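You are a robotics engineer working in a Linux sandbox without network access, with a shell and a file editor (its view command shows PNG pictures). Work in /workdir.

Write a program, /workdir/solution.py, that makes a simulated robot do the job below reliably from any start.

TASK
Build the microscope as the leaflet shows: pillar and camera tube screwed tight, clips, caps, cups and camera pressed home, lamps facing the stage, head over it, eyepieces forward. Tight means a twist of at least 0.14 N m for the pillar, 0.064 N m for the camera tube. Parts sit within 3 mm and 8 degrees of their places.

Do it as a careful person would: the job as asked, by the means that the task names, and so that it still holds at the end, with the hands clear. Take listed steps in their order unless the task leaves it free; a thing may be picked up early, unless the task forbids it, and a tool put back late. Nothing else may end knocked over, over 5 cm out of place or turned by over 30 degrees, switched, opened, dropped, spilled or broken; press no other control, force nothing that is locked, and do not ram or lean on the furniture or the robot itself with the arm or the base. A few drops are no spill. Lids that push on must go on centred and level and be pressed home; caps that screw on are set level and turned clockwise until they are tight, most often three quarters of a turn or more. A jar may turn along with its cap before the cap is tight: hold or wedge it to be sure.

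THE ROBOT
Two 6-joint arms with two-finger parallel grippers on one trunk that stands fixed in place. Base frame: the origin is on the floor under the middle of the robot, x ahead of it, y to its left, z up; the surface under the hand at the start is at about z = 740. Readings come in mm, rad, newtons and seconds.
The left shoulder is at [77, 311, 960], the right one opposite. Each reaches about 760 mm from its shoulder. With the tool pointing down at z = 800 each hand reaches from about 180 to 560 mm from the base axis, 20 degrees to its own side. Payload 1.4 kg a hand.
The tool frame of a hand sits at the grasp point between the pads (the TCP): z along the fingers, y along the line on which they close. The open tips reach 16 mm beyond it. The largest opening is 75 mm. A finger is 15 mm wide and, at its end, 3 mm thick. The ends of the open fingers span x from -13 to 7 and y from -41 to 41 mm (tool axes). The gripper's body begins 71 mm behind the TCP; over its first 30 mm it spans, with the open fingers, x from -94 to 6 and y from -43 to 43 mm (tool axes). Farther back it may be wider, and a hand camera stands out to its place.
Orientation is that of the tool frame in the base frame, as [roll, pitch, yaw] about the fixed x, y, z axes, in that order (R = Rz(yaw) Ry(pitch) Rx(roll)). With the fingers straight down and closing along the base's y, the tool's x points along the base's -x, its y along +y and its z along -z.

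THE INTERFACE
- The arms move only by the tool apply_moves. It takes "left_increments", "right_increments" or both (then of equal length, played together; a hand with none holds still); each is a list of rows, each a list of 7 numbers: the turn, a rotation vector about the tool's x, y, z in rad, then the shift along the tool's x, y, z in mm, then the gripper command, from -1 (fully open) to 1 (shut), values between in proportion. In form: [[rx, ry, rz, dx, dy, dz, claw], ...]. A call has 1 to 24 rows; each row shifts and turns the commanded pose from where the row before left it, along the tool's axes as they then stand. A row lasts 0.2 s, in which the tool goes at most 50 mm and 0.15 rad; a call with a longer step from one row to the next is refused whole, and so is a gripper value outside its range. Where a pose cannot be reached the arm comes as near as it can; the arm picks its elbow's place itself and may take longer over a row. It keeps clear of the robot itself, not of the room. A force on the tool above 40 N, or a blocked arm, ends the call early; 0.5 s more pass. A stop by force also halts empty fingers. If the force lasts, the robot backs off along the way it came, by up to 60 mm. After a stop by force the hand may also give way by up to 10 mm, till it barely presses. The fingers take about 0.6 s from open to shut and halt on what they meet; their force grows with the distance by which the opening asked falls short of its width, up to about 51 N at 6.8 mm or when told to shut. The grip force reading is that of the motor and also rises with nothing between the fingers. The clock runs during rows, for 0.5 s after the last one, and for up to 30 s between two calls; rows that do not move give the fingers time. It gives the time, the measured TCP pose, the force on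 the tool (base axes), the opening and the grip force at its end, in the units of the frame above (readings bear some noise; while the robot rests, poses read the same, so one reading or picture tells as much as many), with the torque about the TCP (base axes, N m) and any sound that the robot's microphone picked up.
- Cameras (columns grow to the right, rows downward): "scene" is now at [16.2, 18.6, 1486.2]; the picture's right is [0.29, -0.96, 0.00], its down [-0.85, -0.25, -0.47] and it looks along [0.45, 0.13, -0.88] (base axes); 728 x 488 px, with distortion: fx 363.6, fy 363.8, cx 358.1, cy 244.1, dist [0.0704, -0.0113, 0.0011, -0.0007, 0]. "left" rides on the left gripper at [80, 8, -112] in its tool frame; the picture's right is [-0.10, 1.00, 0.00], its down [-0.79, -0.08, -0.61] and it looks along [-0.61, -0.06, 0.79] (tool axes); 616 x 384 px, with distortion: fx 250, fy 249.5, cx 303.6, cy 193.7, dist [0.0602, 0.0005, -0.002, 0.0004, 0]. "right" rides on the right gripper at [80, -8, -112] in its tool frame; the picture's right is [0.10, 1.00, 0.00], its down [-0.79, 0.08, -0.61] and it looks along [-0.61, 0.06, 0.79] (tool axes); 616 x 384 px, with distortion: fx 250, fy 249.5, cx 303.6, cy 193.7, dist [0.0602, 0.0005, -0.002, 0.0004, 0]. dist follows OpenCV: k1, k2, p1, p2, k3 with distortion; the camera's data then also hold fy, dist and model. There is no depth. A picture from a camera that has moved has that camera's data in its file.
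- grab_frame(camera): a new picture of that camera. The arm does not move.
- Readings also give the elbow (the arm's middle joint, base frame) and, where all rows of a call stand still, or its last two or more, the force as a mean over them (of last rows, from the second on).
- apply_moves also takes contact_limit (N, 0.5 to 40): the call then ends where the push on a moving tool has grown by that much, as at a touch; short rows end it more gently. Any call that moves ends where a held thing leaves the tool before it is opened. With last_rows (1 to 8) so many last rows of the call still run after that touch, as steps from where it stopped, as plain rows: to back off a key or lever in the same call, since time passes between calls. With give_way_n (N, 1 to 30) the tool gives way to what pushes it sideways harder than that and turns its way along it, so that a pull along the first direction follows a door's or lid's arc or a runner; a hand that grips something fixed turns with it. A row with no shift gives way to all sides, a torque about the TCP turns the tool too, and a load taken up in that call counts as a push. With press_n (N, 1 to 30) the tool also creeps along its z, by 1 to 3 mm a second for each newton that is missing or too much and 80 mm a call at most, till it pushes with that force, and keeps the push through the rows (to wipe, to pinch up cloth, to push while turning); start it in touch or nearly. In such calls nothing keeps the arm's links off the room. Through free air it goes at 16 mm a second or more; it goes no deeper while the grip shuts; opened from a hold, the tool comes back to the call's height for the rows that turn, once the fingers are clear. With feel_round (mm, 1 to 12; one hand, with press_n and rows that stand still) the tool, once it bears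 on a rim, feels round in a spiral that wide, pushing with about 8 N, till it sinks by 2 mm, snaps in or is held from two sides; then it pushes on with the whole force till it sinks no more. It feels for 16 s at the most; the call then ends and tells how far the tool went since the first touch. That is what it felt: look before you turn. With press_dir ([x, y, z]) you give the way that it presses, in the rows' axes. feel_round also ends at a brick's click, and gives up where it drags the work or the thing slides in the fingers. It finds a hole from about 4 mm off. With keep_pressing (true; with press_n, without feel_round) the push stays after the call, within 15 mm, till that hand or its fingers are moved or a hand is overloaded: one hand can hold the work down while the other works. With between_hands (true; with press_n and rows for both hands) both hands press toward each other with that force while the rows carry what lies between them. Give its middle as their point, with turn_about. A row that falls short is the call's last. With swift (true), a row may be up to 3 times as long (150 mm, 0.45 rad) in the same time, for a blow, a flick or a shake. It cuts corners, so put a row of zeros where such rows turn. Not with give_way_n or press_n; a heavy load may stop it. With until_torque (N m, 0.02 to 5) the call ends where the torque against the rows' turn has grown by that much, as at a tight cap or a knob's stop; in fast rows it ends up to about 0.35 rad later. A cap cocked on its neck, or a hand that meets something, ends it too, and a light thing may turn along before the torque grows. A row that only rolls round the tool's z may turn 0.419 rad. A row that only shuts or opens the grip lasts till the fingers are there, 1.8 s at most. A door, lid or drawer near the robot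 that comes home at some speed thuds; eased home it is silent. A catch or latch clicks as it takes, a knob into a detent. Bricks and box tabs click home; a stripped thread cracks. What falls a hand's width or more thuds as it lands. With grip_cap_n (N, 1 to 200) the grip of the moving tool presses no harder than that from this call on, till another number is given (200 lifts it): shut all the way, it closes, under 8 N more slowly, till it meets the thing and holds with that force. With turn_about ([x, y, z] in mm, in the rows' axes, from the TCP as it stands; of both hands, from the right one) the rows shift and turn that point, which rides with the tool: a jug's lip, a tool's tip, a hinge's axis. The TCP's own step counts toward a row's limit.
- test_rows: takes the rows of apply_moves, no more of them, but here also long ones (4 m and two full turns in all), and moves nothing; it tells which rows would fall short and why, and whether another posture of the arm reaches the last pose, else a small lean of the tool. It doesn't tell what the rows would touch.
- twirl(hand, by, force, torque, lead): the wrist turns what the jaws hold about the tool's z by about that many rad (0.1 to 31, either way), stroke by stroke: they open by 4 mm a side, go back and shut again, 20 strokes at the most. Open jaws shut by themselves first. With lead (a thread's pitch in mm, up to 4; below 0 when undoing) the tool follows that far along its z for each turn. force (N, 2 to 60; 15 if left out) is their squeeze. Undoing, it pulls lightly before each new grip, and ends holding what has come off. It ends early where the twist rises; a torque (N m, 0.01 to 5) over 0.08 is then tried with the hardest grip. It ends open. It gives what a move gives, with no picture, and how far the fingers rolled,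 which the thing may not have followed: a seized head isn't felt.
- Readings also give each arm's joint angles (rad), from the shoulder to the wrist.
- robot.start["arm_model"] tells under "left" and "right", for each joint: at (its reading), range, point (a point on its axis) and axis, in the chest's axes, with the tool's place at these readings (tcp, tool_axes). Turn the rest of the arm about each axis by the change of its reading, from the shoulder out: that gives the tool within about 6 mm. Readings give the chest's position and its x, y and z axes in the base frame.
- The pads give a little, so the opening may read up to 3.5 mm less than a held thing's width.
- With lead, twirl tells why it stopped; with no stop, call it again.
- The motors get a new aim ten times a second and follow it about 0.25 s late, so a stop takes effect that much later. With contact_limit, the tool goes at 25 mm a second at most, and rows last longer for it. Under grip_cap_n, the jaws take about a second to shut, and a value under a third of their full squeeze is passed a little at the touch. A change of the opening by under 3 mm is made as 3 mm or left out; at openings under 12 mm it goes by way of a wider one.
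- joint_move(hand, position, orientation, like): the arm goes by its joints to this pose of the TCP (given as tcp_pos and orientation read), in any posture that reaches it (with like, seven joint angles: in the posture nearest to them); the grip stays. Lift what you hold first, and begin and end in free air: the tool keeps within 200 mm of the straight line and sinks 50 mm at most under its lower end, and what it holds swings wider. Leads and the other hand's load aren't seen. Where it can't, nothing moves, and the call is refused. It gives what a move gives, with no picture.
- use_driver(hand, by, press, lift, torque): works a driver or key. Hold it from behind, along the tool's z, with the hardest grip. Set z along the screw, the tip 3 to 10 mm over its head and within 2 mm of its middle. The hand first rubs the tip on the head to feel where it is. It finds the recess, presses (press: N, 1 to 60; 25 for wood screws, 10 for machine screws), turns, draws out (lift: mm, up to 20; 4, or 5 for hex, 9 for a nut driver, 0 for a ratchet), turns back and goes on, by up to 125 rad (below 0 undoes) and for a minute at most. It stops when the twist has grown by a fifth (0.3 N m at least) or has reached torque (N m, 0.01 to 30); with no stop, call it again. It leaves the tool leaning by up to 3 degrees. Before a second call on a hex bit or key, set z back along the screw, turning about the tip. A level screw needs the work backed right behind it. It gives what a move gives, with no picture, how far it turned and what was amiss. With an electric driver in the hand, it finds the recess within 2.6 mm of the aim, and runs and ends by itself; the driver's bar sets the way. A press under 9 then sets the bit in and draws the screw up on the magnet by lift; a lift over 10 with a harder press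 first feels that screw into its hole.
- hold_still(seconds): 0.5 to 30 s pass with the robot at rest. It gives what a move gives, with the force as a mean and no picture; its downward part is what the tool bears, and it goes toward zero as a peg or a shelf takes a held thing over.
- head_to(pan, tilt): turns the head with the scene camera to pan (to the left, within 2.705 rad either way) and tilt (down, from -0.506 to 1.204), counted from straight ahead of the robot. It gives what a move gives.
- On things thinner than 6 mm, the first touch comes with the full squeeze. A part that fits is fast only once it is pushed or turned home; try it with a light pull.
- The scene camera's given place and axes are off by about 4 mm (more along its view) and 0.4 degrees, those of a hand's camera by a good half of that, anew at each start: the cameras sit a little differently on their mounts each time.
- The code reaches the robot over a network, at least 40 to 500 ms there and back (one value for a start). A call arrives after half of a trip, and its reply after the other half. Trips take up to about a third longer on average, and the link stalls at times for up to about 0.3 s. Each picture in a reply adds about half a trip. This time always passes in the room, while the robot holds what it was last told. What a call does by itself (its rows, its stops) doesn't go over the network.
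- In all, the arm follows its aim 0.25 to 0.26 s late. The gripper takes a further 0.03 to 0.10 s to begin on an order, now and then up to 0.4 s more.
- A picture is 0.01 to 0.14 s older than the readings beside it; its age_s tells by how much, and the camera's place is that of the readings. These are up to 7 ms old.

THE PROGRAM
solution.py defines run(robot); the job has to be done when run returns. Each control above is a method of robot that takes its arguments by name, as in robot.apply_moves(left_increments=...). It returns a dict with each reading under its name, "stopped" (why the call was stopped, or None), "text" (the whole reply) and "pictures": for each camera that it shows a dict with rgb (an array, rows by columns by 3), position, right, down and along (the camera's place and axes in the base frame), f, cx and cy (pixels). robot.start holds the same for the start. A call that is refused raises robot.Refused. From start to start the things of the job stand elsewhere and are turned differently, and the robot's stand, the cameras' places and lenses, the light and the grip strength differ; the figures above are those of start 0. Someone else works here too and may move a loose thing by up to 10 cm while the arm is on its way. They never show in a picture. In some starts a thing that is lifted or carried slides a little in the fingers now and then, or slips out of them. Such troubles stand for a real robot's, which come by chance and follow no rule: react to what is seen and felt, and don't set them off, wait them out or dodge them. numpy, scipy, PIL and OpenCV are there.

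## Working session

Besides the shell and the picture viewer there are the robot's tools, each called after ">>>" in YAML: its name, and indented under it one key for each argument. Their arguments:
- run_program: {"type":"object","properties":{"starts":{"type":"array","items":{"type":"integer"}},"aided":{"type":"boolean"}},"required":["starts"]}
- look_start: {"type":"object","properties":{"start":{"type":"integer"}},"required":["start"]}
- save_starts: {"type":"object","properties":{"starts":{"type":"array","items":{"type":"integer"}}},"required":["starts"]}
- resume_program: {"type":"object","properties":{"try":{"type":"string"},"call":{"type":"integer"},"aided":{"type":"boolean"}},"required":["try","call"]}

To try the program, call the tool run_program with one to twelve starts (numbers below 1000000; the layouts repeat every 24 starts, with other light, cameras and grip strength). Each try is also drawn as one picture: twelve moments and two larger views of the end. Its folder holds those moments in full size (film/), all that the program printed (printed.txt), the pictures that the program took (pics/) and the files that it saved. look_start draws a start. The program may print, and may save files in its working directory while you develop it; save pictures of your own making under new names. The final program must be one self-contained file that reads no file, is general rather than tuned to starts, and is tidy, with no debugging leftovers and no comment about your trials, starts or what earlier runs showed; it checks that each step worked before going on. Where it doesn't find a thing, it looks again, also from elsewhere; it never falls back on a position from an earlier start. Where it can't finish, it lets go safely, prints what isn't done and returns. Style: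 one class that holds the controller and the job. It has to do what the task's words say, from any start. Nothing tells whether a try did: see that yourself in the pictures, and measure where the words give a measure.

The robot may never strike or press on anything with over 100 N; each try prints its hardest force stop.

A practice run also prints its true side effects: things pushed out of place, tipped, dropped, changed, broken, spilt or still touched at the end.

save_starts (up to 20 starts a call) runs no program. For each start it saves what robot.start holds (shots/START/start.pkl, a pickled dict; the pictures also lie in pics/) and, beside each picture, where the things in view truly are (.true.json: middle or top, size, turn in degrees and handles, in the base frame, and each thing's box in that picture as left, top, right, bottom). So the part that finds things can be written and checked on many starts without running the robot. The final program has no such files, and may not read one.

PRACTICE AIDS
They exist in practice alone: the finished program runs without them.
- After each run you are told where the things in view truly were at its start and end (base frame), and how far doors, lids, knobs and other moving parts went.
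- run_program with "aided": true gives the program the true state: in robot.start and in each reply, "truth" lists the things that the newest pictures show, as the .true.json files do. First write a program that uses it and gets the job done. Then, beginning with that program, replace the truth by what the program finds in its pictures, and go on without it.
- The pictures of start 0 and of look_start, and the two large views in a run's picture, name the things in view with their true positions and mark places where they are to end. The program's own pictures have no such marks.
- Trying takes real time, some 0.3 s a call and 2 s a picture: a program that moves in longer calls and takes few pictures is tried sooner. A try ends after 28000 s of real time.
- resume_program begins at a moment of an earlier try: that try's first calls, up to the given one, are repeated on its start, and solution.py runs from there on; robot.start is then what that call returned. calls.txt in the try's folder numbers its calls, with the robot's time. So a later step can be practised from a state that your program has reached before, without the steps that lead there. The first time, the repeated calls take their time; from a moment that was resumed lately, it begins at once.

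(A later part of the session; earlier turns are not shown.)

```bash
cd /workdir; cat dev/f.sh; wc -l src/*.py; cat src/m_job.py
```

```text
#!/bin/bash
# f.sh RUN START A B : log excerpt
awk -v a=$3 -v b=$4 '{n=($1=="SOUND"||$1=="STOP"||$1=="REACH")?$2:$1} n>=a && n<=b' /workdir/runs/$1_start$2/log.txt | cut -c1-${W:-170} | sed 's/heard: //; s/  */ /g'
   105 src/a_geometry.py
   184 src/b_shapes.py
    95 src/c_parts.py
   190 src/d_picture.py
   131 src/e_kinematics.py
   247 src/f_belief.py
   155 src/g_grips.py
   351 src/h_space.py
   370 src/i_finder.py
   298 src/k_control.py
   262 src/l_seeing.py
   776 src/m_job.py
  3164 total
    # ------------------------------------------------------------ taking and leaving parts

    def grasp(self, part, leg, squeeze=None):
        """Takes a part with a leg's grip, after a close look at it and at what lies round it."""
        belief, hand, width = self.belief, leg.hand, min(leg.width + leg.spare, 75)
        self.park(OTHER[hand])
        self.prepare(hand, width)
        self.tried = belief.pose(part) @ leg.take
        self.go(hand, belief.pose(part) @ leg.take @ frame(-35 * Z))
        self.review(hand, part)
        flush = part.kind == "clip" and apply(self.tried, CORNERS)[:, 2].min() < TABLE + 2
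        for back in (29, 22, 14, 6, 0):
            tool, space = belief.pose(part) @ leg.take, Space(belief, hand)
            tight = back and min(space.clearance(space.postures(tool @ frame(min(8 - back, -4) * Z)), width)) < 5.5
            target, loose = tool @ frame(-back * Z), tool[:3, 2] if back > 6 else None
            if flush and not back:
                loose = unit(self.fall(hand, tool[:3, 3]))
                target = shifted(tool, -2 * loose)
            if back == 14 and not tight:
                self.slide(hand, target)
            elif tight or back < 14:
                tolerance = 1.5 if tight else 2.5 if back else 1.0 if part.shape.radius < 32 or part.kind in ("plate", "lamp") else 2.0
                miss = self.settle(hand, target, None, loose, tolerance)
                if np.linalg.norm(miss[:3]) > 5 + 0.5 * back + flush:
                    raise Trouble(f"something is in the way at the {part.kind}")
            if back == 14:
                self.review(hand, part, wide=False)
        if flush:
            corner = min(apply(belief.pose(hand), CORNERS), key=lambda corner: corner[2])
            self.dip(hand, corner, Z, max(corner[2] - TABLE + 0.5, 0.1))
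        width = self.shut(hand, squeeze or SQUEEZE.get(part.kind, 50))
        self.note("grasp", part.kind, miss, width, leg.width)
        if not -4.5 - 10 * (part.kind == "cup") < width - leg.width < max(0.05 * leg.width - 0.4, 0.1):
            self.let_go(hand, leg.width + leg.spare - width)
            if part.seat is None:
                self.lose(part)
            raise Trouble(f"the {part.kind} is not in the grip")

    def hold(self, part, leg):
        """From now on a part rides with the hand whose fingers have shut on it and lined it up."""
        belief, hand = self.belief, leg.hand
        belief.hand_over(part, hand)
        part.pose = turned(part.pose, swing(part.pose[:3, :3] @ leg.grip[:3, 1], Y), apply(part.pose, leg.point))
        part.pose = shifted(part.pose, -apply(part.pose, leg.point)[1] * Y)
        part.pinched, self.gripped = leg.point, belief.width[hand]
        belief.loosen(part, belief.in_grip(part, (0.6, 20, 0.6), (20, 2, 20)))
        slopes = both(belief.pose(hand)).T @ belief.between(part, hand, apply(belief.pose(part), leg.point))
        belief.constrain(slopes[[1, 3, 5]], np.zeros(3), np.array([0.3, 0.012, 0.012]))
        belief.loosen(part, belief.in_grip(part, 0, 0, 5))

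    def pick_up(self, part, leg):
        self.grasp(part, leg)
        self.hold(part, leg)
        self.slide(leg.hand, shifted(self.belief.pose(leg.hand), leg.start.out))
        self.check_hold(part)

    def check_hold(self, part, *others, wide=False):
        """Sees that a part is still in the hand and how it sits there, and that these other things have not moved."""
        hand = part.holder
        share = self.review(hand, part, *others, wide=wide)
        self.note("held", share, self.belief.width[hand])
        if self.belief.width[hand] < 0.5 * self.gripped:
            raise Trouble(f"the {part.kind} has slipped out")

    def let_go(self, hand, spare):
        """Takes back any pull or push, opens the fingers and draws them back."""
        read = self.belief.read[hand]
        if (np.abs(backward(hand, self.aim[hand]) - read) > 2 * self.friction(hand, read) + 0.01).any():
            self.relax(hand)
        self.open(hand, self.belief.width[hand] + spare + 1)
        self.back_off(hand, 35)

    def set_down(self, part, goal):
        belief, hand = self.belief, part.holder
        self.go(hand, shifted(goal, (22 + 12 * self.heavy(hand)) * Z) @ inverse(part.pose))
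        self.check_hold(part, wide=True)
        self.slide(hand, shifted(goal, 5 * Z) @ inverse(part.pose))
        self.settle(hand, shifted(goal, 3 * Z) @ inverse(part.pose), tolerance=2)
        low = apply(belief.pose(part), part.shape.cloud)
        low = low[low[:, 2].argmin()]
        self.dip(hand, low, Z, low[2] - apply(goal, part.shape.cloud)[:, 2].min() + 0.5)
        pose = belief.pose(part)
        self.note("down", difference(pose, goal))
        belief.hand_over(part, None)
        belief.pin(part, frame([*pose[:2, 3], goal[2, 3]], goal[:3, :3]), np.zeros((6, 6)))
        belief.loosen(part, doubt((2.5, 2.5, 0.4), (1.5, 1.5, 5)))
        self.let_go(hand, 8 + 11 * (part.kind == "cup"))
        self.review(hand, part, wide=False)

    def put_aside(self, part, *clear):
        """Lays a held part on a free place of the mat, well away from the points to keep clear."""
        belief = self.belief
        goal = best_goal(belief, part, table_stops(belief, part, clear))[2]
        if goal is not None:
            return self.set_down(part, goal)
        goal = best_goal(belief, part, last_resorts(belief, part))[2]
        if goal is None:
            raise Trouble(f"there is no place to lay the {part.kind} down")
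        self.set_down(part, goal)
        self.lose(part)
        raise Trouble(f"the {part.kind} could not be laid down flat")

    def make_room(self, part, things):
        """Moves the first of these things that a hand can take away from a part. Tells whether there was one."""
        spot = apply(self.belief.pose(part), part.shape.middle)
        for thing in things:
            _, legs = plan(self.belief, thing, table_stops(self.belief, thing, [spot]))
            self.note("room", thing.kind, len(legs))
            if legs:
                self.pick_up(thing, legs[0])
                self.put_aside(thing, spot)
                return True
        return False

    # ------------------------------------------------------------ putting parts in

    def home(self, seat):
        return self.belief.pose(seat.parent) @ seat.pose

    def tip(self, part):
        return apply(self.belief.pose(part), part.shape.low[2] * Z)

    def offset(self, part, seat):
        """Where a part's lower end is against where it is when home, in the seat's axes."""
        return apply(inverse(self.home(seat)), self.tip(part)) - part.shape.low[2] * Z

    def yaw(self, part, seat, folds=None):
        """By how much a part is turned from the way it has to face in its seat."""
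        axes, folds = (inverse(self.home(seat)) @ self.belief.pose(part))[:3, :3], folds or (4 if part.kind == "camera" else 1)
        return wrap(folds * math.atan2(axes[1, 0] - axes[0, 1], axes[0, 0] + axes[1, 1])) / folds

    def tool_for(self, part, seat, offset, yaw=None):
        """The tool's pose that puts a held part square to its seat, by this offset in the seat's axes from home."""
        yaw = self.yaw(part, seat, 1) if yaw is None else yaw
        return self.home(seat) @ frame(offset, spin(2, yaw)) @ inverse(part.pose)

    def watch(self, part, seat, eyes, slides=True):
        """Sees with these cameras how a held part stands to its seat."""
        views, seen = [], []
        for eye in eyes:
            seen.append(self.look(eye, seat.parent, but=part)[seat.parent])
            views.append(self.view)
        if slides and views:
            self.check_grip(part, views)
        shares = [self.fit(part, None, view) for view in views]
        views and self.note("watch", shares, seen, self.offset(part, seat), self.spy_on(part))
        if max((share for share in seen if share is not None), default=1) < 0.3:
            raise Trouble(f"the {seat.parent.kind} is not seen where it was")

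    def sights(self, hand, point, axis):
        """The line of sight of a hand's camera to a point, and that line laid square to an axis."""
        sight = unit(point - apply(self.belief.pose(hand), [80, 0, -112]))
        return [sight, unit(sight - sight @ axis * axis)]

    def witness(self, hand, seat):
        """Brings the other hand's camera to see a seat's mouth from the side. Gives the cameras that see it."""
        home = self.home(seat)
        mouth, axis = apply(home, (SHAPES[seat.kind].low[2] + seat.entry) * Z), home[:3, 2]
        avoid = [axis, *self.sights(hand, mouth, axis)[:1 + (seat.kind in ("clip", "lamp"))]]
        targets = [mouth + up * axis + 6 * side for up in (1, 8, 16) for side in (X, Y, -X, -Y)]
        return [hand] if self.vantage(OTHER[hand], targets, 160, (15, 50), avoid) is None else [hand, OTHER[hand]]

    def poise(self, part, seat, spot, yaw):
        """Holds a part where a dip of the shoulder takes it to this spot at its seat's mouth."""
        hand, home = part.holder, self.home(seat)
        fall = self.fall(hand, self.tip(part))
        offset = np.append(spot, seat.entry) + 3.2 * (fall @ home[:3, :3]) / (fall @ home[:3, 2])
        miss = self.settle(hand, self.tool_for(part, seat, offset, yaw), apply(home, offset + part.shape.low[2] * Z),
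                           unit(fall), 0.55 * seat.catch)
        self.note("poised", spot, miss)
        if np.linalg.norm(miss[:3]) > 5 + seat.catch:
            raise Trouble(f"something is in the way of the {part.kind}")

    def push(self, part, seat, forces):
        """Pushes a held part toward its seat with one force after another. Gives how far it still is from home."""
        tool = self.tool_for(part, seat, self.offset(part, seat) * Z)
        self.bear(part.holder, [tool] * len(forces), self.tip(part), -np.outer(forces, self.home(seat)[:3, 2]))
        self.note("push", max(forces), self.offset(part, seat), np.array(self.reply[part.holder + "_wrist_force"]))
        return self.offset(part, seat)[2]

    def show(self, clip, seat, yaw):
        """Sees from the side how a clip sits in the grip, well over its seat or else nearer to the other hand.
        Close to the deck, its bright metal is lost against the white."""
        belief, hand, over = self.belief, clip.holder, self.tool_for(clip, seat, (seat.entry + 55) * Z, yaw)
        for share in (0, 0.4, 0.8):
            space = Space(belief, hand)
            posture = space.postures(shifted(over, share * ([400, 0, over[2, 3] + 40] - over[:3, 3])))
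            if space.slack(posture) < 0.05 or min(space.clearance(posture, belief.width[hand], self.load(hand))) < 15:
                continue
            self.travel(hand, posture)
            pin = [self.tip(clip) + up * Z + 3 * side for up in (0, 4, 8) for side in (X, Y, -X, -Y)]
            if self.vantage(OTHER[hand], pin, 135 + 25 * share, (8, 50), [Z, *self.sights(hand, pin[0], Z)], dark=True) is not None:
                self.check_hold(clip, seat.parent)
                belief.loosen(clip, belief.in_grip(clip, (1, 0.1, 1), (0.3, 6, 0.3), 4))
                self.watch(clip, seat, [OTHER[hand], hand])
                return self.park(OTHER[hand])

    def hover(self, part, seat, yaw):
        """Brings a held part to just over its seat. Gives the cameras that see it there."""
        hand = part.holder
        if part.kind == "clip":
            self.show(part, seat, yaw)
        self.go(hand, self.tool_for(part, seat, (seat.entry + 14 + 14 * self.heavy(hand)) * Z, yaw))
        self.check_hold(part, seat.parent)
        eyes = self.witness(hand, seat)
        if self.heavy(hand):
            self.watch(part, seat, eyes)
            self.settle(hand, self.tool_for(part, seat, (seat.entry + 17) * Z, yaw), tolerance=3)
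        self.slide(hand, self.tool_for(part, seat, (seat.entry + 7) * Z, yaw), 4)
        return eyes

    def enter(self, part, seat, yaw):
        """Brings a held part into the mouth of its seat, trying spot after spot round where it is seen. Gives its yaw."""
        hand, axis, misses = part.holder, self.home(seat)[:3, 2], np.zeros((0, 2))
        self.tried, swings = self.tool_for(part, seat, 0 * Z, yaw), seat.on not in ("base", "pillar")
        eyes, self.snapped = self.hover(part, seat, yaw), False
        for count in range(9):
            if count == 4 and part.kind == "clip":
                self.park(OTHER[hand])
                eyes, misses = self.hover(part, seat, yaw), misses[:1]
            before = self.offset(part, seat)
            self.watch(part, seat, eyes if count % 2 == 0 else eyes[:swings], slides=part.kind != "clip")
            if part.kind in SWIVELS and abs(wrap(self.yaw(part, seat) - yaw)) > 12 * DEG:
                yaw = self.yaw(part, seat)
            misses += (self.offset(part, seat) - before)[:2] * (not swings)
            spot = likeliest(misses, seat.catch)
            self.poise(part, seat, spot, yaw)
            self.dip(hand, self.tip(part), axis, self.offset(part, seat)[2] - seat.entry + min(seat.free, 2.8))
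            landed = self.offset(part, seat)[:2]
            self.note("dipped", seat.entry, self.offset(part, seat))
            if seat.drop:
                self.watch(part, seat, eyes, slides=False)
                if count > 1 or np.linalg.norm(self.offset(part, seat)[:2]) < 0.8:
                    return yaw
            else:
                misses = np.vstack([misses, np.linspace(landed, spot, 1 + int(np.linalg.norm(landed - spot) / (1.5 * seat.catch)))])
                if self.push(part, seat, [1, 2, 3, 3]) < seat.entry - 0.55 * seat.free and self.is_in(part, seat, eyes):
                    return yaw
                self.push(part, seat, [1, 0])
            self.dip(hand, self.tip(part), axis, self.offset(part, seat)[2] - seat.entry - 3)
            self.unsettle(seat.parent, 1.0)
        raise Trouble(f"the {part.kind} does not go in")

    def is_in(self, part, seat, eyes):
        """Sees whether a held part that has sunk has gone into its seat rather than beside it."""
        firm = seat.fit == "press" and seat.on != "base"
        if firm:
            self.push(part, seat, [5, 7, 7, 4])
        self.unsettle(seat.parent, 1.0)
        self.watch(part, seat, eyes, slides=False)
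        if part.kind == "clip" and self.vacant(part, seat):
            return False
        *aside, height = self.offset(part, seat)
        centred = math.hypot(*aside) < 1.2 + (seat.free + seat.catch) / 2 or (seat.on == "base" and height < 0.25 * seat.entry)
< truncated lines 272-505 >
...Trouble(f"no hand can turn the {part.kind}")
        leg, share = found
        self.note("stroke", part.kind, leg.hand, np.degrees(turns), share, angle((self.belief.pose(part) @ leg.take)[:3, 2], -Z) / DEG, leg.point)
        self.grasp(part, leg, squeeze)
        return found

    @staticmethod
    def arc(tool, pivot, yaw):
        shares = np.linspace(0, 1, math.ceil(abs(yaw) / 0.125) + 2)
        return [turned(tool, share * yaw * pivot[:3, 2], pivot[:3, 3]) for share in shares]

    def dragged(self, hand, bearer, stroke):
        """Sees by how much a part that swivels has turned along with a stroke."""
        pose = bearer.pose
        self.unsettle(bearer, 3)
        self.shoot(hand)
        self.retrace(bearer, np.linspace(0, stroke, int(abs(stroke) / (9 * DEG)) + 2)[1:])
        self.look(hand, bearer)
        self.note("dragged", rotvec(inverse(pose) @ bearer.pose)[2] / DEG)
        return abs(rotvec(inverse(pose) @ bearer.pose)[2])

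    def screw(self, part, seat):
        """Turns a part clockwise, stroke by stroke, till the pads slip on it or its bearer turns along with it,
        at a twist well above the one asked for."""
        belief, thread, firm = self.belief, SCREWS[part.kind], 0
        leg, share = self.take_to_turn(part, (-200 * DEG, 0), thread.squeeze)
        hand, start, pivot = leg.hand, belief.pose(part) @ leg.take, belief.pose(part) @ frame(leg.point[2] * Z)
        centre = pivot[:3, 3]
        while True:
            stroke = -min(share * 200 * DEG, max((thread.turns - 0.1 - part.turns) * 2 * math.pi, thread.last))
            arc, twists = self.arc(belief.pose(hand), pivot, stroke), []
            for half in (arc[:len(arc) // 2], arc[len(arc) // 2:]):
                self.bear(hand, [belief.pose(hand), *half, half[-1], half[-1]], pivot[:3, 3], -thread.press * pivot[:3, 2])
                twists.append(-self.twist(hand, pivot))
            self.bear(hand, [belief.pose(hand)] * 2, pivot[:3, 3], np.zeros(3))
            self.open(hand, leg.width + max(leg.spare, 10))
            part.turns -= stroke / (2 * math.pi)
            part.pose = seat.pose @ frame(max(thread.turns - part.turns, 0) * thread.lead * Z)
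            dragged = self.dragged(hand, seat.parent, stroke) if seat.parent.kind in SWIVELS else 0
            firm = firm + 1 if np.mean(twists) > thread.twist else 0
            self.note("twist", twists, part.turns, self.spy(hand))
            seat.fast = (dragged > 15 * DEG or firm >= thread.strokes) and part.turns > 0.7 * thread.turns
            if seat.fast or dragged > 15 * DEG or part.turns > thread.turns + 2.5:
                break
            pivot = belief.pose(part) @ frame(leg.point[2] * Z)
            tool = shifted(start, pivot[:3, 3] - centre)
            self.follow(hand, [self.reading(hand, pose) for pose in self.arc(tool, pivot, stroke)[::3][::-1]], 45)
            self.settle(hand, tool, tolerance=2)
            self.shut(hand, thread.squeeze)
        self.seat_down(part, seat, 0 if seat.fast else 2)
        self.let_go(hand, 0)
        self.confirm(part, seat, hand)
        if not seat.fast:
            raise Trouble(f"the {part.kind} does not get tight")

    def askew(self, part, goal=0.0):
        """By how much a seated part has to turn to get the goal's yaw, and the arm under a head to stand over the stage."""
        bearer = part.seat.parent
        return np.array([wrap(goal - self.yaw(part, part.seat)), -self.yaw(bearer, bearer.seat) if part.kind == "head" else 0])

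    def square(self, part, goal, leeway):
        """Whether a seated part has the goal's yaw, within so many times what is allowed."""
        return (np.abs(self.askew(part, goal)) < leeway * np.array([ASKEW[part.kind], ASKEW["arm"]]) + 0.15 * abs(goal)).all()

    def swivel(self, part, goal=0.0):
        """Turns a seated part till it has the goal's yaw. The head takes the arm that bears it along to its place."""
        for count in range(8):
            if self.square(part, goal, max(1, 0.75 + 0.2 * count)):
                return
            turns = self.askew(part, goal)
            leg, share = self.take_to_turn(part, turns)
            self.steer(part, leg.hand, self.askew(part, goal) if share == 1 else share * turns)
            self.let_go(leg.hand, leg.spare)
            self.confirm(part, part.seat, leg.hand)
        raise Trouble(f"the {part.kind} does not face the right way")

    def fasten(self, clip, seat):
        """Turns a clip in its hole till its blade is seen to lie over the plate, and presses it home.
        One that is home has to be drawn up a little before it turns."""
        hand = max(SIDE, key=lambda hand: SIDE[hand] * self.tip(clip)[1])
        for count in range(7):
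            square, turns = self.square(clip, 0, 1 + 0.06 * count), self.askew(clip)
            if square and seat.fast and clip.sure:
                return
            if square and seat.fast:
                self.park(OTHER[hand])
                self.vantage(hand, self.tip(clip) + 12 * Z, 150, (40, 80))
                self.confirm(clip, seat, hand)
            elif square and clip.sure and (count > 1 or len(self.belief.failed) > 2):
                self.stamp(clip, seat)
            else:
                leg, share = self.take_to_turn(clip, turns)
                hand, self.snapped = leg.hand, seat.fast
                try:
                    self.aim_blade(clip, hand, self.askew(clip) if share == 1 else share * turns)
                    if not self.snapped and self.square(clip, 0, 1) and (clip.sure or count > 2):
                        self.lean_on(seat, hand, self.belief.pose(hand), self.tip(clip))
                    self.let_go(hand, leg.spare)
                finally:
                    seat.fast = self.snapped
                    self.seat_down(clip, seat, 0 if seat.fast else 1.5)
                self.confirm(clip, seat, hand)
        raise Trouble("the clip does not lie over the plate")

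    def aim_blade(self, clip, hand, turns):
        """Turns a seated clip that a hand grips, and then by what its blade is seen to lack if that is little."""
        if self.snapped:
            self.dip(hand, self.tip(clip), Z, -1.5)
        for _ in range(3):
            if abs(turns[0]) > 2 * DEG:
                self.steer(clip, hand, turns)
            self.look(hand, clip.holder, but=clip)
            clip.sure, turns = self.bearing(clip) or clip.sure, self.askew(clip)
            if not 2.5 * DEG < abs(turns[0]) < 20 * DEG:
                break

    def steer(self, part, hand, turns):
        """Turns a seated part that a hand grips, and its bearer, by these angles."""
        belief, tool, axis = self.belief, self.belief.pose(hand), self.belief.pose(part)[:3, 2]
        origin, pivot = belief.pose(part)[:3, 3], belief.pose(part.holder)[:3, 3]
        inside, done, aim = apply(inverse(tool), origin), np.zeros(2), np.zeros(2)
        for _ in range(4):
            aim += turns - done
            shares = np.linspace(0, 1, math.ceil(np.abs((aim - done) * [1, 3]).max() / 0.125) + 2)
            path = [swung(belief, part, done + share * (aim - done)) @ tool for share in (*shares, 1)]
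            self.bear(hand, path, apply(belief.pose(hand), inside), -0.5 * axis)
            radii = [(point - pivot) * [1, 1, 0] for point in (origin, apply(belief.pose(hand), inside))]
            done[1] = swing(*radii)[2] if turns[1] else 0
            done[0] = rotvec(belief.pose(hand) @ inverse(tool)) @ axis - done[1]
            self.note("swivel", np.degrees(turns), np.degrees(done), self.twist(hand, belief.pose(part)))
            if (np.abs(turns - done) < 0.4 * np.array([ASKEW[part.kind], ASKEW["arm"]])).all():
                break
        self.bear(hand, [belief.pose(hand)] * 2, origin, np.zeros(3))
        self.unsettle(part, 2 + abs(done[0]) / DEG / 15, done[0])
        self.unsettle(part.holder, 1, done[1])

    def present(self, part, seat, most):
        """Turns the head for the time being, if that brings the cost of filling a seat on it under the most allowed."""
        belief, head = self.belief, self.belief.of("head")[0]
        pose = head.pose
        for yaw in np.array([30, -30, 60, -60]) * DEG if most > 4 and seat.on in ("head", "tube", "eyepiece") else ():
            head.pose = about_z(head.seat.pose, yaw)
            cost = plan(belief, part, seat_stops(belief, part, seat))[0]
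            head.pose = pose
            if cost < most:
                self.swivel(head, yaw)
                return True
        return False

    # ------------------------------------------------------------ the job

    def recover(self):
        """Frees both hands after a step that has not worked."""
        belief = self.belief
        for hand in sorted(SIDE, key=lambda hand: belief.held(hand) is not None):
            part = belief.held(hand)
            if part and belief.width[hand] < 0.5 * self.gripped:
                self.lose(part)
            elif part:
                self.withdraw(hand, 25 * Z, 45 * Z)
                self.find_all()
                self.put_aside(part)
            if self.room(hand) < 10:
                self.let_go(hand, 8 * (self.claw[hand] == 1))
            self.park(hand)

    def clear(self):
        """Keeps at freeing the hands when something comes in between."""
        for count in range(6):
            for hand in filter(self.belief.held, SIDE) if count == 4 else ():
                self.abandon(hand)
            with contextlib.suppress(*self.setbacks):
                return self.recover()

    def abandon(self, hand):
        """Lowers a part for which no place is found till it touches something, and lets it go there."""
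        belief, part = self.belief, self.belief.held(hand)
        height = apply(belief.pose(part), part.shape.cloud)[:, 2].min() - TABLE
        path = [self.reading(hand, shifted(belief.pose(hand), -down * Z)) for down in np.linspace(0, height, 24)]
        with contextlib.suppress(*self.setbacks):
            self.play(hand, [read + self.lead(hand, read) for read in path], contact_limit=10)
        belief.hand_over(part, None)
        with contextlib.suppress(*self.setbacks):
            self.let_go(hand, 10)
        self.lose(part)

    def find_all(self):
        """Looks for lost things that have not been searched for since they went missing."""
        for everywhere in (False, True, True):
            if any(thing.lost and thing not in self.missing and (everywhere or thing.clues) for thing in self.belief.things):
                self.search(everywhere)
        self.missing = [thing for thing in self.belief.things if thing.lost]

    def fill(self, seat):
        """Gets one seat's part in, fast and facing the right way."""
        belief = self.belief
        if any(map(belief.held, SIDE)):
            self.recover()
        self.find_all()
        if seat.part is None:
            if seat.parent.lost or all(part.lost or part.seat for part in belief.of(seat.kind)):
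                self.search(True)
            parts = [part for part in belief.of(seat.kind) if not part.lost and part.seat is None]
            if seat.parent.lost or not parts:
                raise Trouble(f"the {seat.on if parts else seat.kind} is not found")
            self.bring(min(parts, key=lambda part: len(parts) > 1 and plan(belief, part, seat_stops(belief, part, seat))[0]), seat)
        if seat.fit is None and not seat.drop and self.offset(seat.part, seat)[2] > 2.5:
            self.hold(seat.part, self.take_to_turn(seat.part, (STEP, 0))[0])
            self.finish(seat.part, seat, None)
            raise Trouble(f"the {seat.kind} sticks on its way in")
        if seat.drop and not seat.fast:
            self.bed(seat.part, seat)
        if seat.kind == "clip":
            self.fasten(seat.part, seat)
        elif seat.kind in SWIVELS:
            self.swivel(seat.part)
        elif seat.fit and not seat.fast:
            (self.stamp if seat.fit == "press" else self.screw)(seat.part, seat)

    def achieve(self, seat):
        """Tries to fill a seat, each time in another way. Gives what stood against it last, or None."""
        self.belief.failed.clear()
        for _ in range(8):
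            self.tried = seat.flaw = None
            try:
                return self.fill(seat)
            except self.setbacks as setback:
                self.note("TROUBLE", setback)
                seat.flaw = str(setback)
                self.belief.failed.append(NOWHERE if self.tried is None else self.tried)
            self.clear()
        return seat.flaw

    def inspect(self):
        """Sees from above and from both sides how the parts that swivel have come to stand."""
        belief = self.belief
        for hand in SIDE:
            self.park(OTHER[hand])
            for kind in ("head", "lamp"):
                part = max(belief.of(kind), key=lambda part: SIDE[hand] * belief.pose(part)[1, 3])
                self.unsettle(part, 2)
                if self.vantage(hand, apply(belief.pose(part), part.shape.middle), 200, (40, 80)) is not None:
                    self.look(hand)
                    if kind == "lamp" and self.bearing(part):
                        self.fit(part)
        self.note("inspected", [(part.kind, self.yaw(part, part.seat) / DEG) for part in belief.of(*SWIVELS)])

    def square_up(self):
        """Turns back what the later steps have turned."""
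        for _ in range(3):
            with contextlib.suppress(*self.setbacks):
                self.inspect()
            seats = [part.seat for part in self.belief.of("head", "lamp") if not self.square(part, 0, 1.1)]
            if None not in [self.achieve(seat) for seat in seats]:
                break
        for lamp in self.belief.of("lamp"):
            lamp.seat.flaw = None if self.square(lamp, 0, 2) else lamp.seat.flaw

    def build(self):
        """Does the leaflet's steps in their order."""
        self.survey()
        for step in self.steps:
            for i, seat in enumerate(step):
                bearers = [thing for thing in self.belief.of(seat.on) if thing.seat or seat.on == "base"]
                seat.parent = bearers[i % len(bearers)]
                self.achieve(seat)
                if seat.part is None:
                    return
            if step[0].kind == "tube":
                self.achieve(seat.parent.seat)
        self.square_up()

    def work(self):
        """Builds the microscope, clears the hands and tells what is not done."""
        with contextlib.suppress(*self.setbacks):
            self.build()
        self.clear()
        undone = [seat for step in self.steps for seat in step if seat.flaw]
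        for seat in undone:
            print(f"Not done: the {seat.kind} on the {seat.on}: {seat.flaw}.")
        if not undone:
            print("The microscope is built.")

    def note(self, *words):
        pass


def run(robot):
    Builder(robot).work()
```

```bash
cd /workdir; sed -n 236,480p src/m_job.py
```

```text
                misses = np.vstack([misses, np.linspace(landed, spot, 1 + int(np.linalg.norm(landed - spot) / (1.5 * seat.catch)))])
                if self.push(part, seat, [1, 2, 3, 3]) < seat.entry - 0.55 * seat.free and self.is_in(part, seat, eyes):
                    return yaw
                self.push(part, seat, [1, 0])
            self.dip(hand, self.tip(part), axis, self.offset(part, seat)[2] - seat.entry - 3)
            self.unsettle(seat.parent, 1.0)
        raise Trouble(f"the {part.kind} does not go in")

    def is_in(self, part, seat, eyes):
        """Sees whether a held part that has sunk has gone into its seat rather than beside it."""
        firm = seat.fit == "press" and seat.on != "base"
        if firm:
            self.push(part, seat, [5, 7, 7, 4])
        self.unsettle(seat.parent, 1.0)
        self.watch(part, seat, eyes, slides=False)
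        if part.kind == "clip" and self.vacant(part, seat):
            return False
        *aside, height = self.offset(part, seat)
        centred = math.hypot(*aside) < 1.2 + (seat.free + seat.catch) / 2 or (seat.on == "base" and height < 0.25 * seat.entry)
        return self.snapped or (centred and -3 < height < seat.entry - (0.4 + 0.1 * firm) * seat.free)

    def lower(self, part, seat, yaw):
        """Slides a held part down to its seat, pushing harder while it sticks. Gives how far it still is from home."""
        height, force = self.offset(part, seat)[2], 2.0
        while height > (1.2 if force < 6 else 2.5) and force < 15:
            heights = np.linspace(height, max(height - 30, -0.5), 3 + int(min(height, 30) / 5))
            path = [self.tool_for(part, seat, h * Z, yaw) for h in heights]
            self.bear(part.holder, path, self.tip(part), -force * self.home(seat)[:3, 2])
            height, before = self.offset(part, seat)[2], height
            force += 3 if height > (before + heights[-1]) / 2 else 0
            self.note("lowered", force, self.offset(part, seat), np.array(self.reply[part.holder + "_wrist_force"]))
        self.push(part, seat, [force, force + 1, force + 1])
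        return self.push(part, seat, [force / 2, 0])

    def press(self, seat, push):
        """Has a hand push harder and harder till a part is heard to snap into its seat, in short spells so that the soft
        arm does not count as blocked. Push takes a list of forces, and gives how far from home the part then seems to be."""
        for force in (6, 9, 12, 15, 18, 21, 24):
            pulse = np.minimum(force, [8, 4 + force / 2, force, force, force, 4 + force / 2, 8])
            try:
                if self.snapped or push(pulse) < -4:
                    break
            except Trouble:
                if "blocked" not in str(self.reply["stopped"]):
                    break
        with contextlib.suppress(Trouble):
            push([4, 2, 0])
        seat.fast = self.snapped

    def touch(self, part, seat):
        """Brings a hand's fingertips to just over a seated part's top. Gives the hand, its pose on the top, and that point."""
        belief, found = self.belief, best_stamp(self.belief, part)
        if found is None:
            raise Trouble(f"no hand can press the {part.kind} home")
        (hand, touch), (height, width), axis = found, TOPS[part.kind], self.home(seat)[:3, 2]
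        self.note("stamp", hand, angle(touch[:3, 2], -Z) / DEG)
        self.park(OTHER[hand])
        self.prepare(hand, width)
        self.tried = belief.pose(part) @ touch
        self.go(hand, belief.pose(part) @ frame(12 * Z) @ touch)
        self.review(hand, part, wide=False)
        top, tool = apply(belief.pose(part), height * Z), belief.pose(part) @ touch
        self.settle(hand, shifted(tool, 2.5 * axis), top + 2.5 * axis, axis, 0.9 + bool(seat.drop))
        return hand, tool, top

    def nudge(self, part, seat):
        """Strokes a disc toward its recess from four sides: the plate by its edge, the sunken filter by its face."""
        belief, (hand, tool, top), home = self.belief, self.touch(part, seat), self.home(seat)
        inside, (x, y, _) = apply(inverse(tool), top), self.offset(part, seat)
        tips = apply(tool, np.vstack([CORNERS + 3 * Y, CORNERS - 3 * Y])) - top
        tool = shifted(tool, apply(home, min(TOPS[part.kind][0], seat.entry) * Z) - top)
        self.slide(hand, shifted(belief.pose(hand), 7 * Z))
        for way in spin(2, (round(2 * math.atan2(y, x) / math.pi) + np.arange(4)) * math.pi / 2) @ X @ home[:3, :3].T:
            edge = part.shape.high[0] - (tips[tips[:, 2] < 4] @ way).min()
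            start, end = (edge + 11, edge - 1.5) if part.kind == "plate" else (3, -3)
            self.slide(hand, shifted(tool, start * way + 10 * Z), 15)
            path = [shifted(tool, far * way) for far in (start, start, start, *np.linspace(start, end, 5), end, end)]
            path = [shifted(path[0], 7 * Z), shifted(path[0], 3 * Z), *path]
            forces = -np.outer([0, 0, 0, 0, 0, 1, 2, 2, 2, 2, 2, 2], way) - np.outer([0, 0, 1, 2, 2, 2, 2, 2, 2, 2, 2, 2], Z)
            self.bear(hand, path, apply(belief.pose(hand), inside), forces)
            self.note("nudged", (difference(belief.pose(hand), path[-1])[:3] @ way, difference(belief.pose(hand), path[-1])[2]))
            self.slide(hand, shifted(path[-1], 3 * way + 10 * Z), 15)
        self.withdraw(hand, 25 * Z, 25 * unit(Z - belief.pose(hand)[:3, 2]))
        return hand

    def bed(self, part, seat):
        """Gets a disc to lie flat, since it may have come to lie on the rim of its recess."""
        for leeway in (1, 1.3, 1.6):
            hand = self.nudge(part, seat)
            self.seat_down(part, seat, 0)
            self.confirm(part, seat, hand)
            if part.kind == "plate" and self.vantage(hand, self.belief.pose(part)[:3, 3], 140, (18, 32)) is not None:
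                self.look(hand, part)
            self.note("bedded", self.offset(part, seat), angle(part.pose[:3, 2], Z) / DEG, self.spy_on(part))
            seat.fast = np.linalg.norm(self.offset(part, seat)) < 1.2 * leeway and angle(part.pose[:3, 2], Z) < 1.7 * DEG * leeway
            if seat.fast:
                return self.seat_down(part, seat, 0)
        raise Trouble(f"the {part.kind} does not lie flat in its recess")

    def lean_on(self, seat, hand, tool, point):
        """Presses a seated part home with a hand that is to bear on this point of it at this pose."""
        axis = self.home(seat)[:3, 2]

        def push(forces):
            self.bear(hand, [tool] * len(forces), point, -np.outer(forces, axis))
            self.note("leaned", max(forces), difference(self.belief.pose(hand), tool), np.array(self.reply[hand + "_wrist_force"]))
            return difference(self.belief.pose(hand), tool)[:3] @ axis + 3

        push([1, 2, 3])
        self.press(seat, push)

    def stamp(self, part, seat):
        """Presses a part that sits loosely on its seat home with the fingertips."""
        self.snapped = False
        axis, (hand, tool, top) = self.home(seat)[:3, 2], self.touch(part, seat)
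        self.lean_on(seat, hand, tool, top)
        self.withdraw(hand, 30 * axis, 30 * unit(axis - self.belief.pose(hand)[:3, 2]))
        self.seat_down(part, seat, 0 if seat.fast else self.offset(part, seat)[2])
        self.confirm(part, seat, hand)
        if not seat.fast:
            raise Trouble(f"the {part.kind} has not snapped in")

    def seat_down(self, part, seat, height):
        """From now on a part rides with its seat's bearer, this far from home; all that bears it may have swivelled."""
        pose = seat.pose @ frame(height * Z, spin(2, self.yaw(part, seat, 1) * (part.kind not in ROUND)))
        part.holder, part.seat, seat.part = seat.parent, seat, part
        rise = 0.4 if seat.fast else 0.7 if height == 0 else 1.5
        aside, lean = (1.2, 2) if seat.drop and not seat.fast else (0.4, seat.lean)
        self.belief.pin(part, pose, doubt((aside, aside, rise), (lean, lean, 3 * (part.kind not in ROUND))))
        self.unsettle(seat.parent, 1.5)

    def unsettle(self, part, degrees, yaw=0.0):
        """Allows that a seated part has turned about its axis by about this angle, and those that bear it a little."""
        if part.kind in SWIVELS:
            part.pose, span = about_z(part.pose, yaw), self.belief.span(part)
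            self.belief.covariance[span, span] += doubt(0.15, (0.3 * part.seat.lean, 0.3 * part.seat.lean, degrees))
        if part.seat:
            self.unsettle(part.seat.parent, min(degrees, 2))

    def unseat(self, part, seat):
        self.belief.hand_over(part, None)
        seat.part, seat.fast, part.seat, part.turns = None, False, None, 0.0

    def vacant(self, clip, seat):
        """Whether the last picture shows a clip's socket empty."""
        return darkness(self.belief, self.view.name, self.view.picture, clip, self.home(seat)) > 2

    def confirm(self, part, seat, hand):
        """Sees how a part sits in its seat, from up to three places. If it has slid off or fallen, it counts as loose again."""
        sights, slender = [], part.kind in ("clip", "lamp")
        while True:
            self.look(hand, seat.parent, but=part)
            plain = self.sight_clip(part, seat) if part.kind == "clip" else self.sight_part(part, seat, bool(sights))
            if plain or len(sights) == 2:
                return
            sights.append(self.vantage(hand, apply(self.belief.pose(part), part.shape.middle), 160, (25 + 15 * slender, 70), sights))
            if sights[-1] is None:
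                return

    def sight_clip(self, clip, seat):
        """Tells whether the last picture plainly shows how a clip sits in its socket."""
        if self.vacant(clip, seat):
            self.unseat(clip, seat)
            self.lose(clip)
            raise Trouble("the clip is not in its socket")
        clip.sure = self.bearing(clip)
        if clip.sure:
            self.fit(clip)
        if self.offset(clip, seat)[2] < -1.5:
            self.seat_down(clip, seat, 0)
        self.note("confirm clip", self.offset(clip, seat), "yaw", self.yaw(clip, seat) / DEG)
        return clip.sure

    def sight_part(self, part, seat, again):
        """Tells whether the last picture plainly shows how a part sits in its seat."""
        axes, perched, swivels = both(self.home(seat)), seat.entry < 12 and not seat.fast, part.kind in SWIVELS
        aside, lean = (1, 3) if perched else (0.4, seat.lean)
        guesses = [(axes @ doubt((aside, aside, 4), (lean, lean, 10 * swivels)) @ axes.T, 0.12)] + [(doubt((5, 5, 8), 15), 0.2)] * perched
        part.sure = part.kind != "lamp" or self.bearing(part)
        share = self.fit(part)
        if share is not None and share < 0.55:
            turned_off = swivels and part.kind != "lamp" and self.retrace(part)
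            if turned_off or (not seat.fast and (part.sure or again) and self.refit(part, guesses)):
                share = self.fit(part)
        *aside, height = self.offset(part, seat)
        tilt = angle(part.pose[:3, 2], seat.pose[:3, 2])
        self.note("confirm", part.kind, share, self.offset(part, seat), "tilt", tilt / DEG, "yaw", self.yaw(part, seat) / DEG)
        gone = (share or 0) < 0.4 and perched and lacks(self.belief, self.view.name, self.view.picture, part)
        if gone or (perched and (math.hypot(*aside) > 3.5 or tilt > 10 * DEG)):
            self.unseat(part, seat)
            if gone:
                self.lose(part)
            raise Trouble(f"the {part.kind} does not sit in its place")
        if height < -1.5:
            self.seat_down(part, seat, 0)
        return part.sure and (share or 0) > 0.4

    def bring(self, part, seat):
        """Takes a loose part to its seat, by way of the table where the grip has to change, and puts it in."""
        belief = self.belief
        for _ in range(7):
            cost, legs = plan(belief, part, seat_stops(belief, part, seat))
            self.note("plan", part.kind, cost, [(leg.hand, np.degrees(angle((leg.goal @ leg.grip)[:3, 2], -Z))) for leg in legs])
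            near, close, upon = neighbours(belief, part)
            hemmed = near if not legs else close if len(belief.failed) > 1 or not np.allclose(legs[0].take, legs[0].grip) else []
            if self.make_room(part, upon) or self.present(part, seat, min(cost - 3, 12)) or self.make_room(part, hemmed):
                continue
            if not legs:
                self.lose(part)
                part.clues = []
                raise Trouble(f"no hand reaches the {part.kind} and its seat")
            leg = legs[0]
            self.pick_up(part, leg)
            _, stop, goal = best_goal(belief, part, seat_stops(belief, part, seat) if leg.end.seated else [leg.end])
            if stop is None:
                belief.failed.append(leg.goal @ leg.grip)
                self.put_aside(part)
            elif stop.seated:
                break
            else:
                self.set_down(part, goal)
        else:
            raise Trouble(f"the {part.kind} cannot be taken the right way")
        self.finish(part, seat, self.enter(part, seat, rotvec(inverse(self.home(seat)) @ goal)[2]))

    def finish(self, part, seat, yaw):
        """Takes a held part that has entered its seat as far in as it goes, and leaves it there. A clip stays loose for now."""
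        hand, height, pressed = part.holder, 1.5 * (seat.fit == "press"), seat.fit == "press" and part.kind != "clip"
        with contextlib.suppress(Trouble):
            self.park(OTHER[hand])
            if pressed:
                self.press(seat, lambda forces: self.push(part, seat, forces))
            elif seat.fit:
                height = height or SCREWS[part.kind].turns * SCREWS[part.kind].lead
                self.push(part, seat, [4, 4, 2, 0])
            elif not seat.drop:
                height = self.lower(part, seat, yaw)
        if pressed and not self.snapped:
            if not self.is_in(part, seat, [hand]):
                raise Trouble(f"the {part.kind} has slid off its seat")
            self.push(part, seat, [2, 0])
        self.seat_down(part, seat, 0 if seat.fast or (seat.fit is None and height < 2.5) else height)
        self.let_go(hand, 7)
        seat.fast, part.sure = seat.fit == "press" and self.snapped, False
        self.confirm(part, seat, hand)
```

```bash
cd /workdir; dev/f.sh 044 165 1395 1500
```

```text
1395 retrace arm 0.39 0.41 [9. 0.]
1395 review left (0.32) ~[-1. -0.8 0.9] t0/1 y24.0 z863.0
1397 review left (0.50) ~[-1.4 -0.5 1.1] t1/1 y24.0 z863.0
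1402 grasp arm [1.0 -0.1 -0.5|-0.3 -0.4 -0.1] 43.70 44.40
1403 swivel [-52.3 0. ] [-52.3 0. ] -0.10
1407 retrace arm 0.31 0.33 [-9. 0.] ~[ 1. -0.2 -0.1] t0/0 y-116.0 z849.0
1407 confirm arm 0.32 [-0.5 0.2 0.5] tilt 1.02 yaw 66.88
1409 confirm arm 0.75 [-0.5 0.2 0.5] tilt 0.27 yaw 69.52 ~[ 1. -0.2 -0.1] t0/0 y-116.0 z849.0
1409 stroke arm right [-69.5 0. ] 1.00 52.71 [ -0. -39.4 28. ]
1417 review scene (0.77)
1418 review right (0.79) ~[-0.4 -0.1 0.3] t0/1 y-27.0 z863.0
1421 review right (0.76) ~[-0.4 -0.3 0.2] t0/1 y-27.0 z863.0
1426 grasp arm [-0.1 1.4 0.2|0.2 -0.2 0.1] 63.80 64.00
1427 swivel [-69.5 0. ] [-68.9 0. ] -0.19
1428 swivel [-69.5 0. ] [-69.7 0. ] -0.24
1432 confirm arm 0.82 [-0.1 0.1 0.8] tilt 0.84 yaw 0.32 ~[ 1. -0.3 -0. ] t0/0 y-116.0 z849.0
1432 == DONE arm 
1432 == SAVED arm clock 2806 cpu 222 real 3618
1432 plan cap 1.58 ((right 52.44))
1437 review scene (None)
1438 review right (0.86) ~[-2.6 -5. -0.5] t2/0 y-95.0 z748.0
1440 review right (0.81) ~[-2.6 -5. -0.6] t2/0 y-95.0 z748.0
1445 grasp cap [-0.2 -0.0 -0.3|-0.4 -0.0 -0.2] 25.00 26.00
1447 review right (0.84) ~[-2.2 -4.5 -0.4] t4/0 y-95.0 z771.0
1447 held 0.84 25.00
1450 review right (0.81 0.38) ~[ 1. -0.3 -0. ] t0/0 y-116.0 z849.0
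1450 held 0.81 25.00
1454 watch (0.79 0.65) (0.35 None) [ 0.7 0.8 10.6] ~[0.5 0. 0.4] t0/3 y9.0 z939.0
1455 poised [0. 0.] [-0.3 0.6 -0.6|0.3 0.1 0.1]
1457 dipped 7.20 [ 0.4 -0.3 2.8]
1458 push 3 [-0.3 0.6 0.8] [-0.1 -1.1 5.8]
 SOUND 1459 snap snap
1459 push 7 [-0.3 1. -1.1] [-4.8 -3.7 6.8]
1461 watch (0.84 None) (0.29 None) [-0.8 0.7 -0.2] ~[ 1.7 -0.4 -0.4] t0/0 y9.0 z929.0
1461 TROUBLE the pillar is not seen where it was
 STOP 1464 stopped in row 16 (right hand): the force on the tool passed its limit at 40 N (the readings are from after the stop); the commanded pose is now the measured
1464 TROUBLE in recovery the right arm stopped: stopped in row 16 (right hand): the force on the tool passed its limit at 40 N (the readings are from after the stop); the
 STOP 1467 stopped in row 11 (right hand): the held thing left the tool; the commanded pose is now the measured one
1467 TROUBLE in recovery the right arm stopped: stopped in row 11 (right hand): the held thing left the tool; the commanded pose is now the measured one
1470 SEARCH False (cap)
1474 retrace arm 0.24 0.34 [18. 0.]
1477 retrace arm 0.04 0.11 [-27. 0.]
1483 find cap 1.15 0.81 False False
1483 find cap 0.95 0.92 False False
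1483 find cap 0.75 0.92 True False
1487 retrace arm 0.25 0.30 [-27. 0.]
1491 retrace arm 0.10 0.27 [72. 0.]
1494 find cap 1.15 0.86 False False
1494 find cap 0.95 0.86 False False
1494 find cap 0.75 0.86 True False
1494 SEARCHED (cap[ 2. -306. -161.]) MB 280
1494 == SAVED search clock 2955 cpu 248 real 3807
1494 plan cap 11.52 ((right 0.00) (right 82.45))
1494 room head 1
1497 review scene (0.75)
1497 TROUBLE the cap has been moved
1498 SEARCH False (cap)
```

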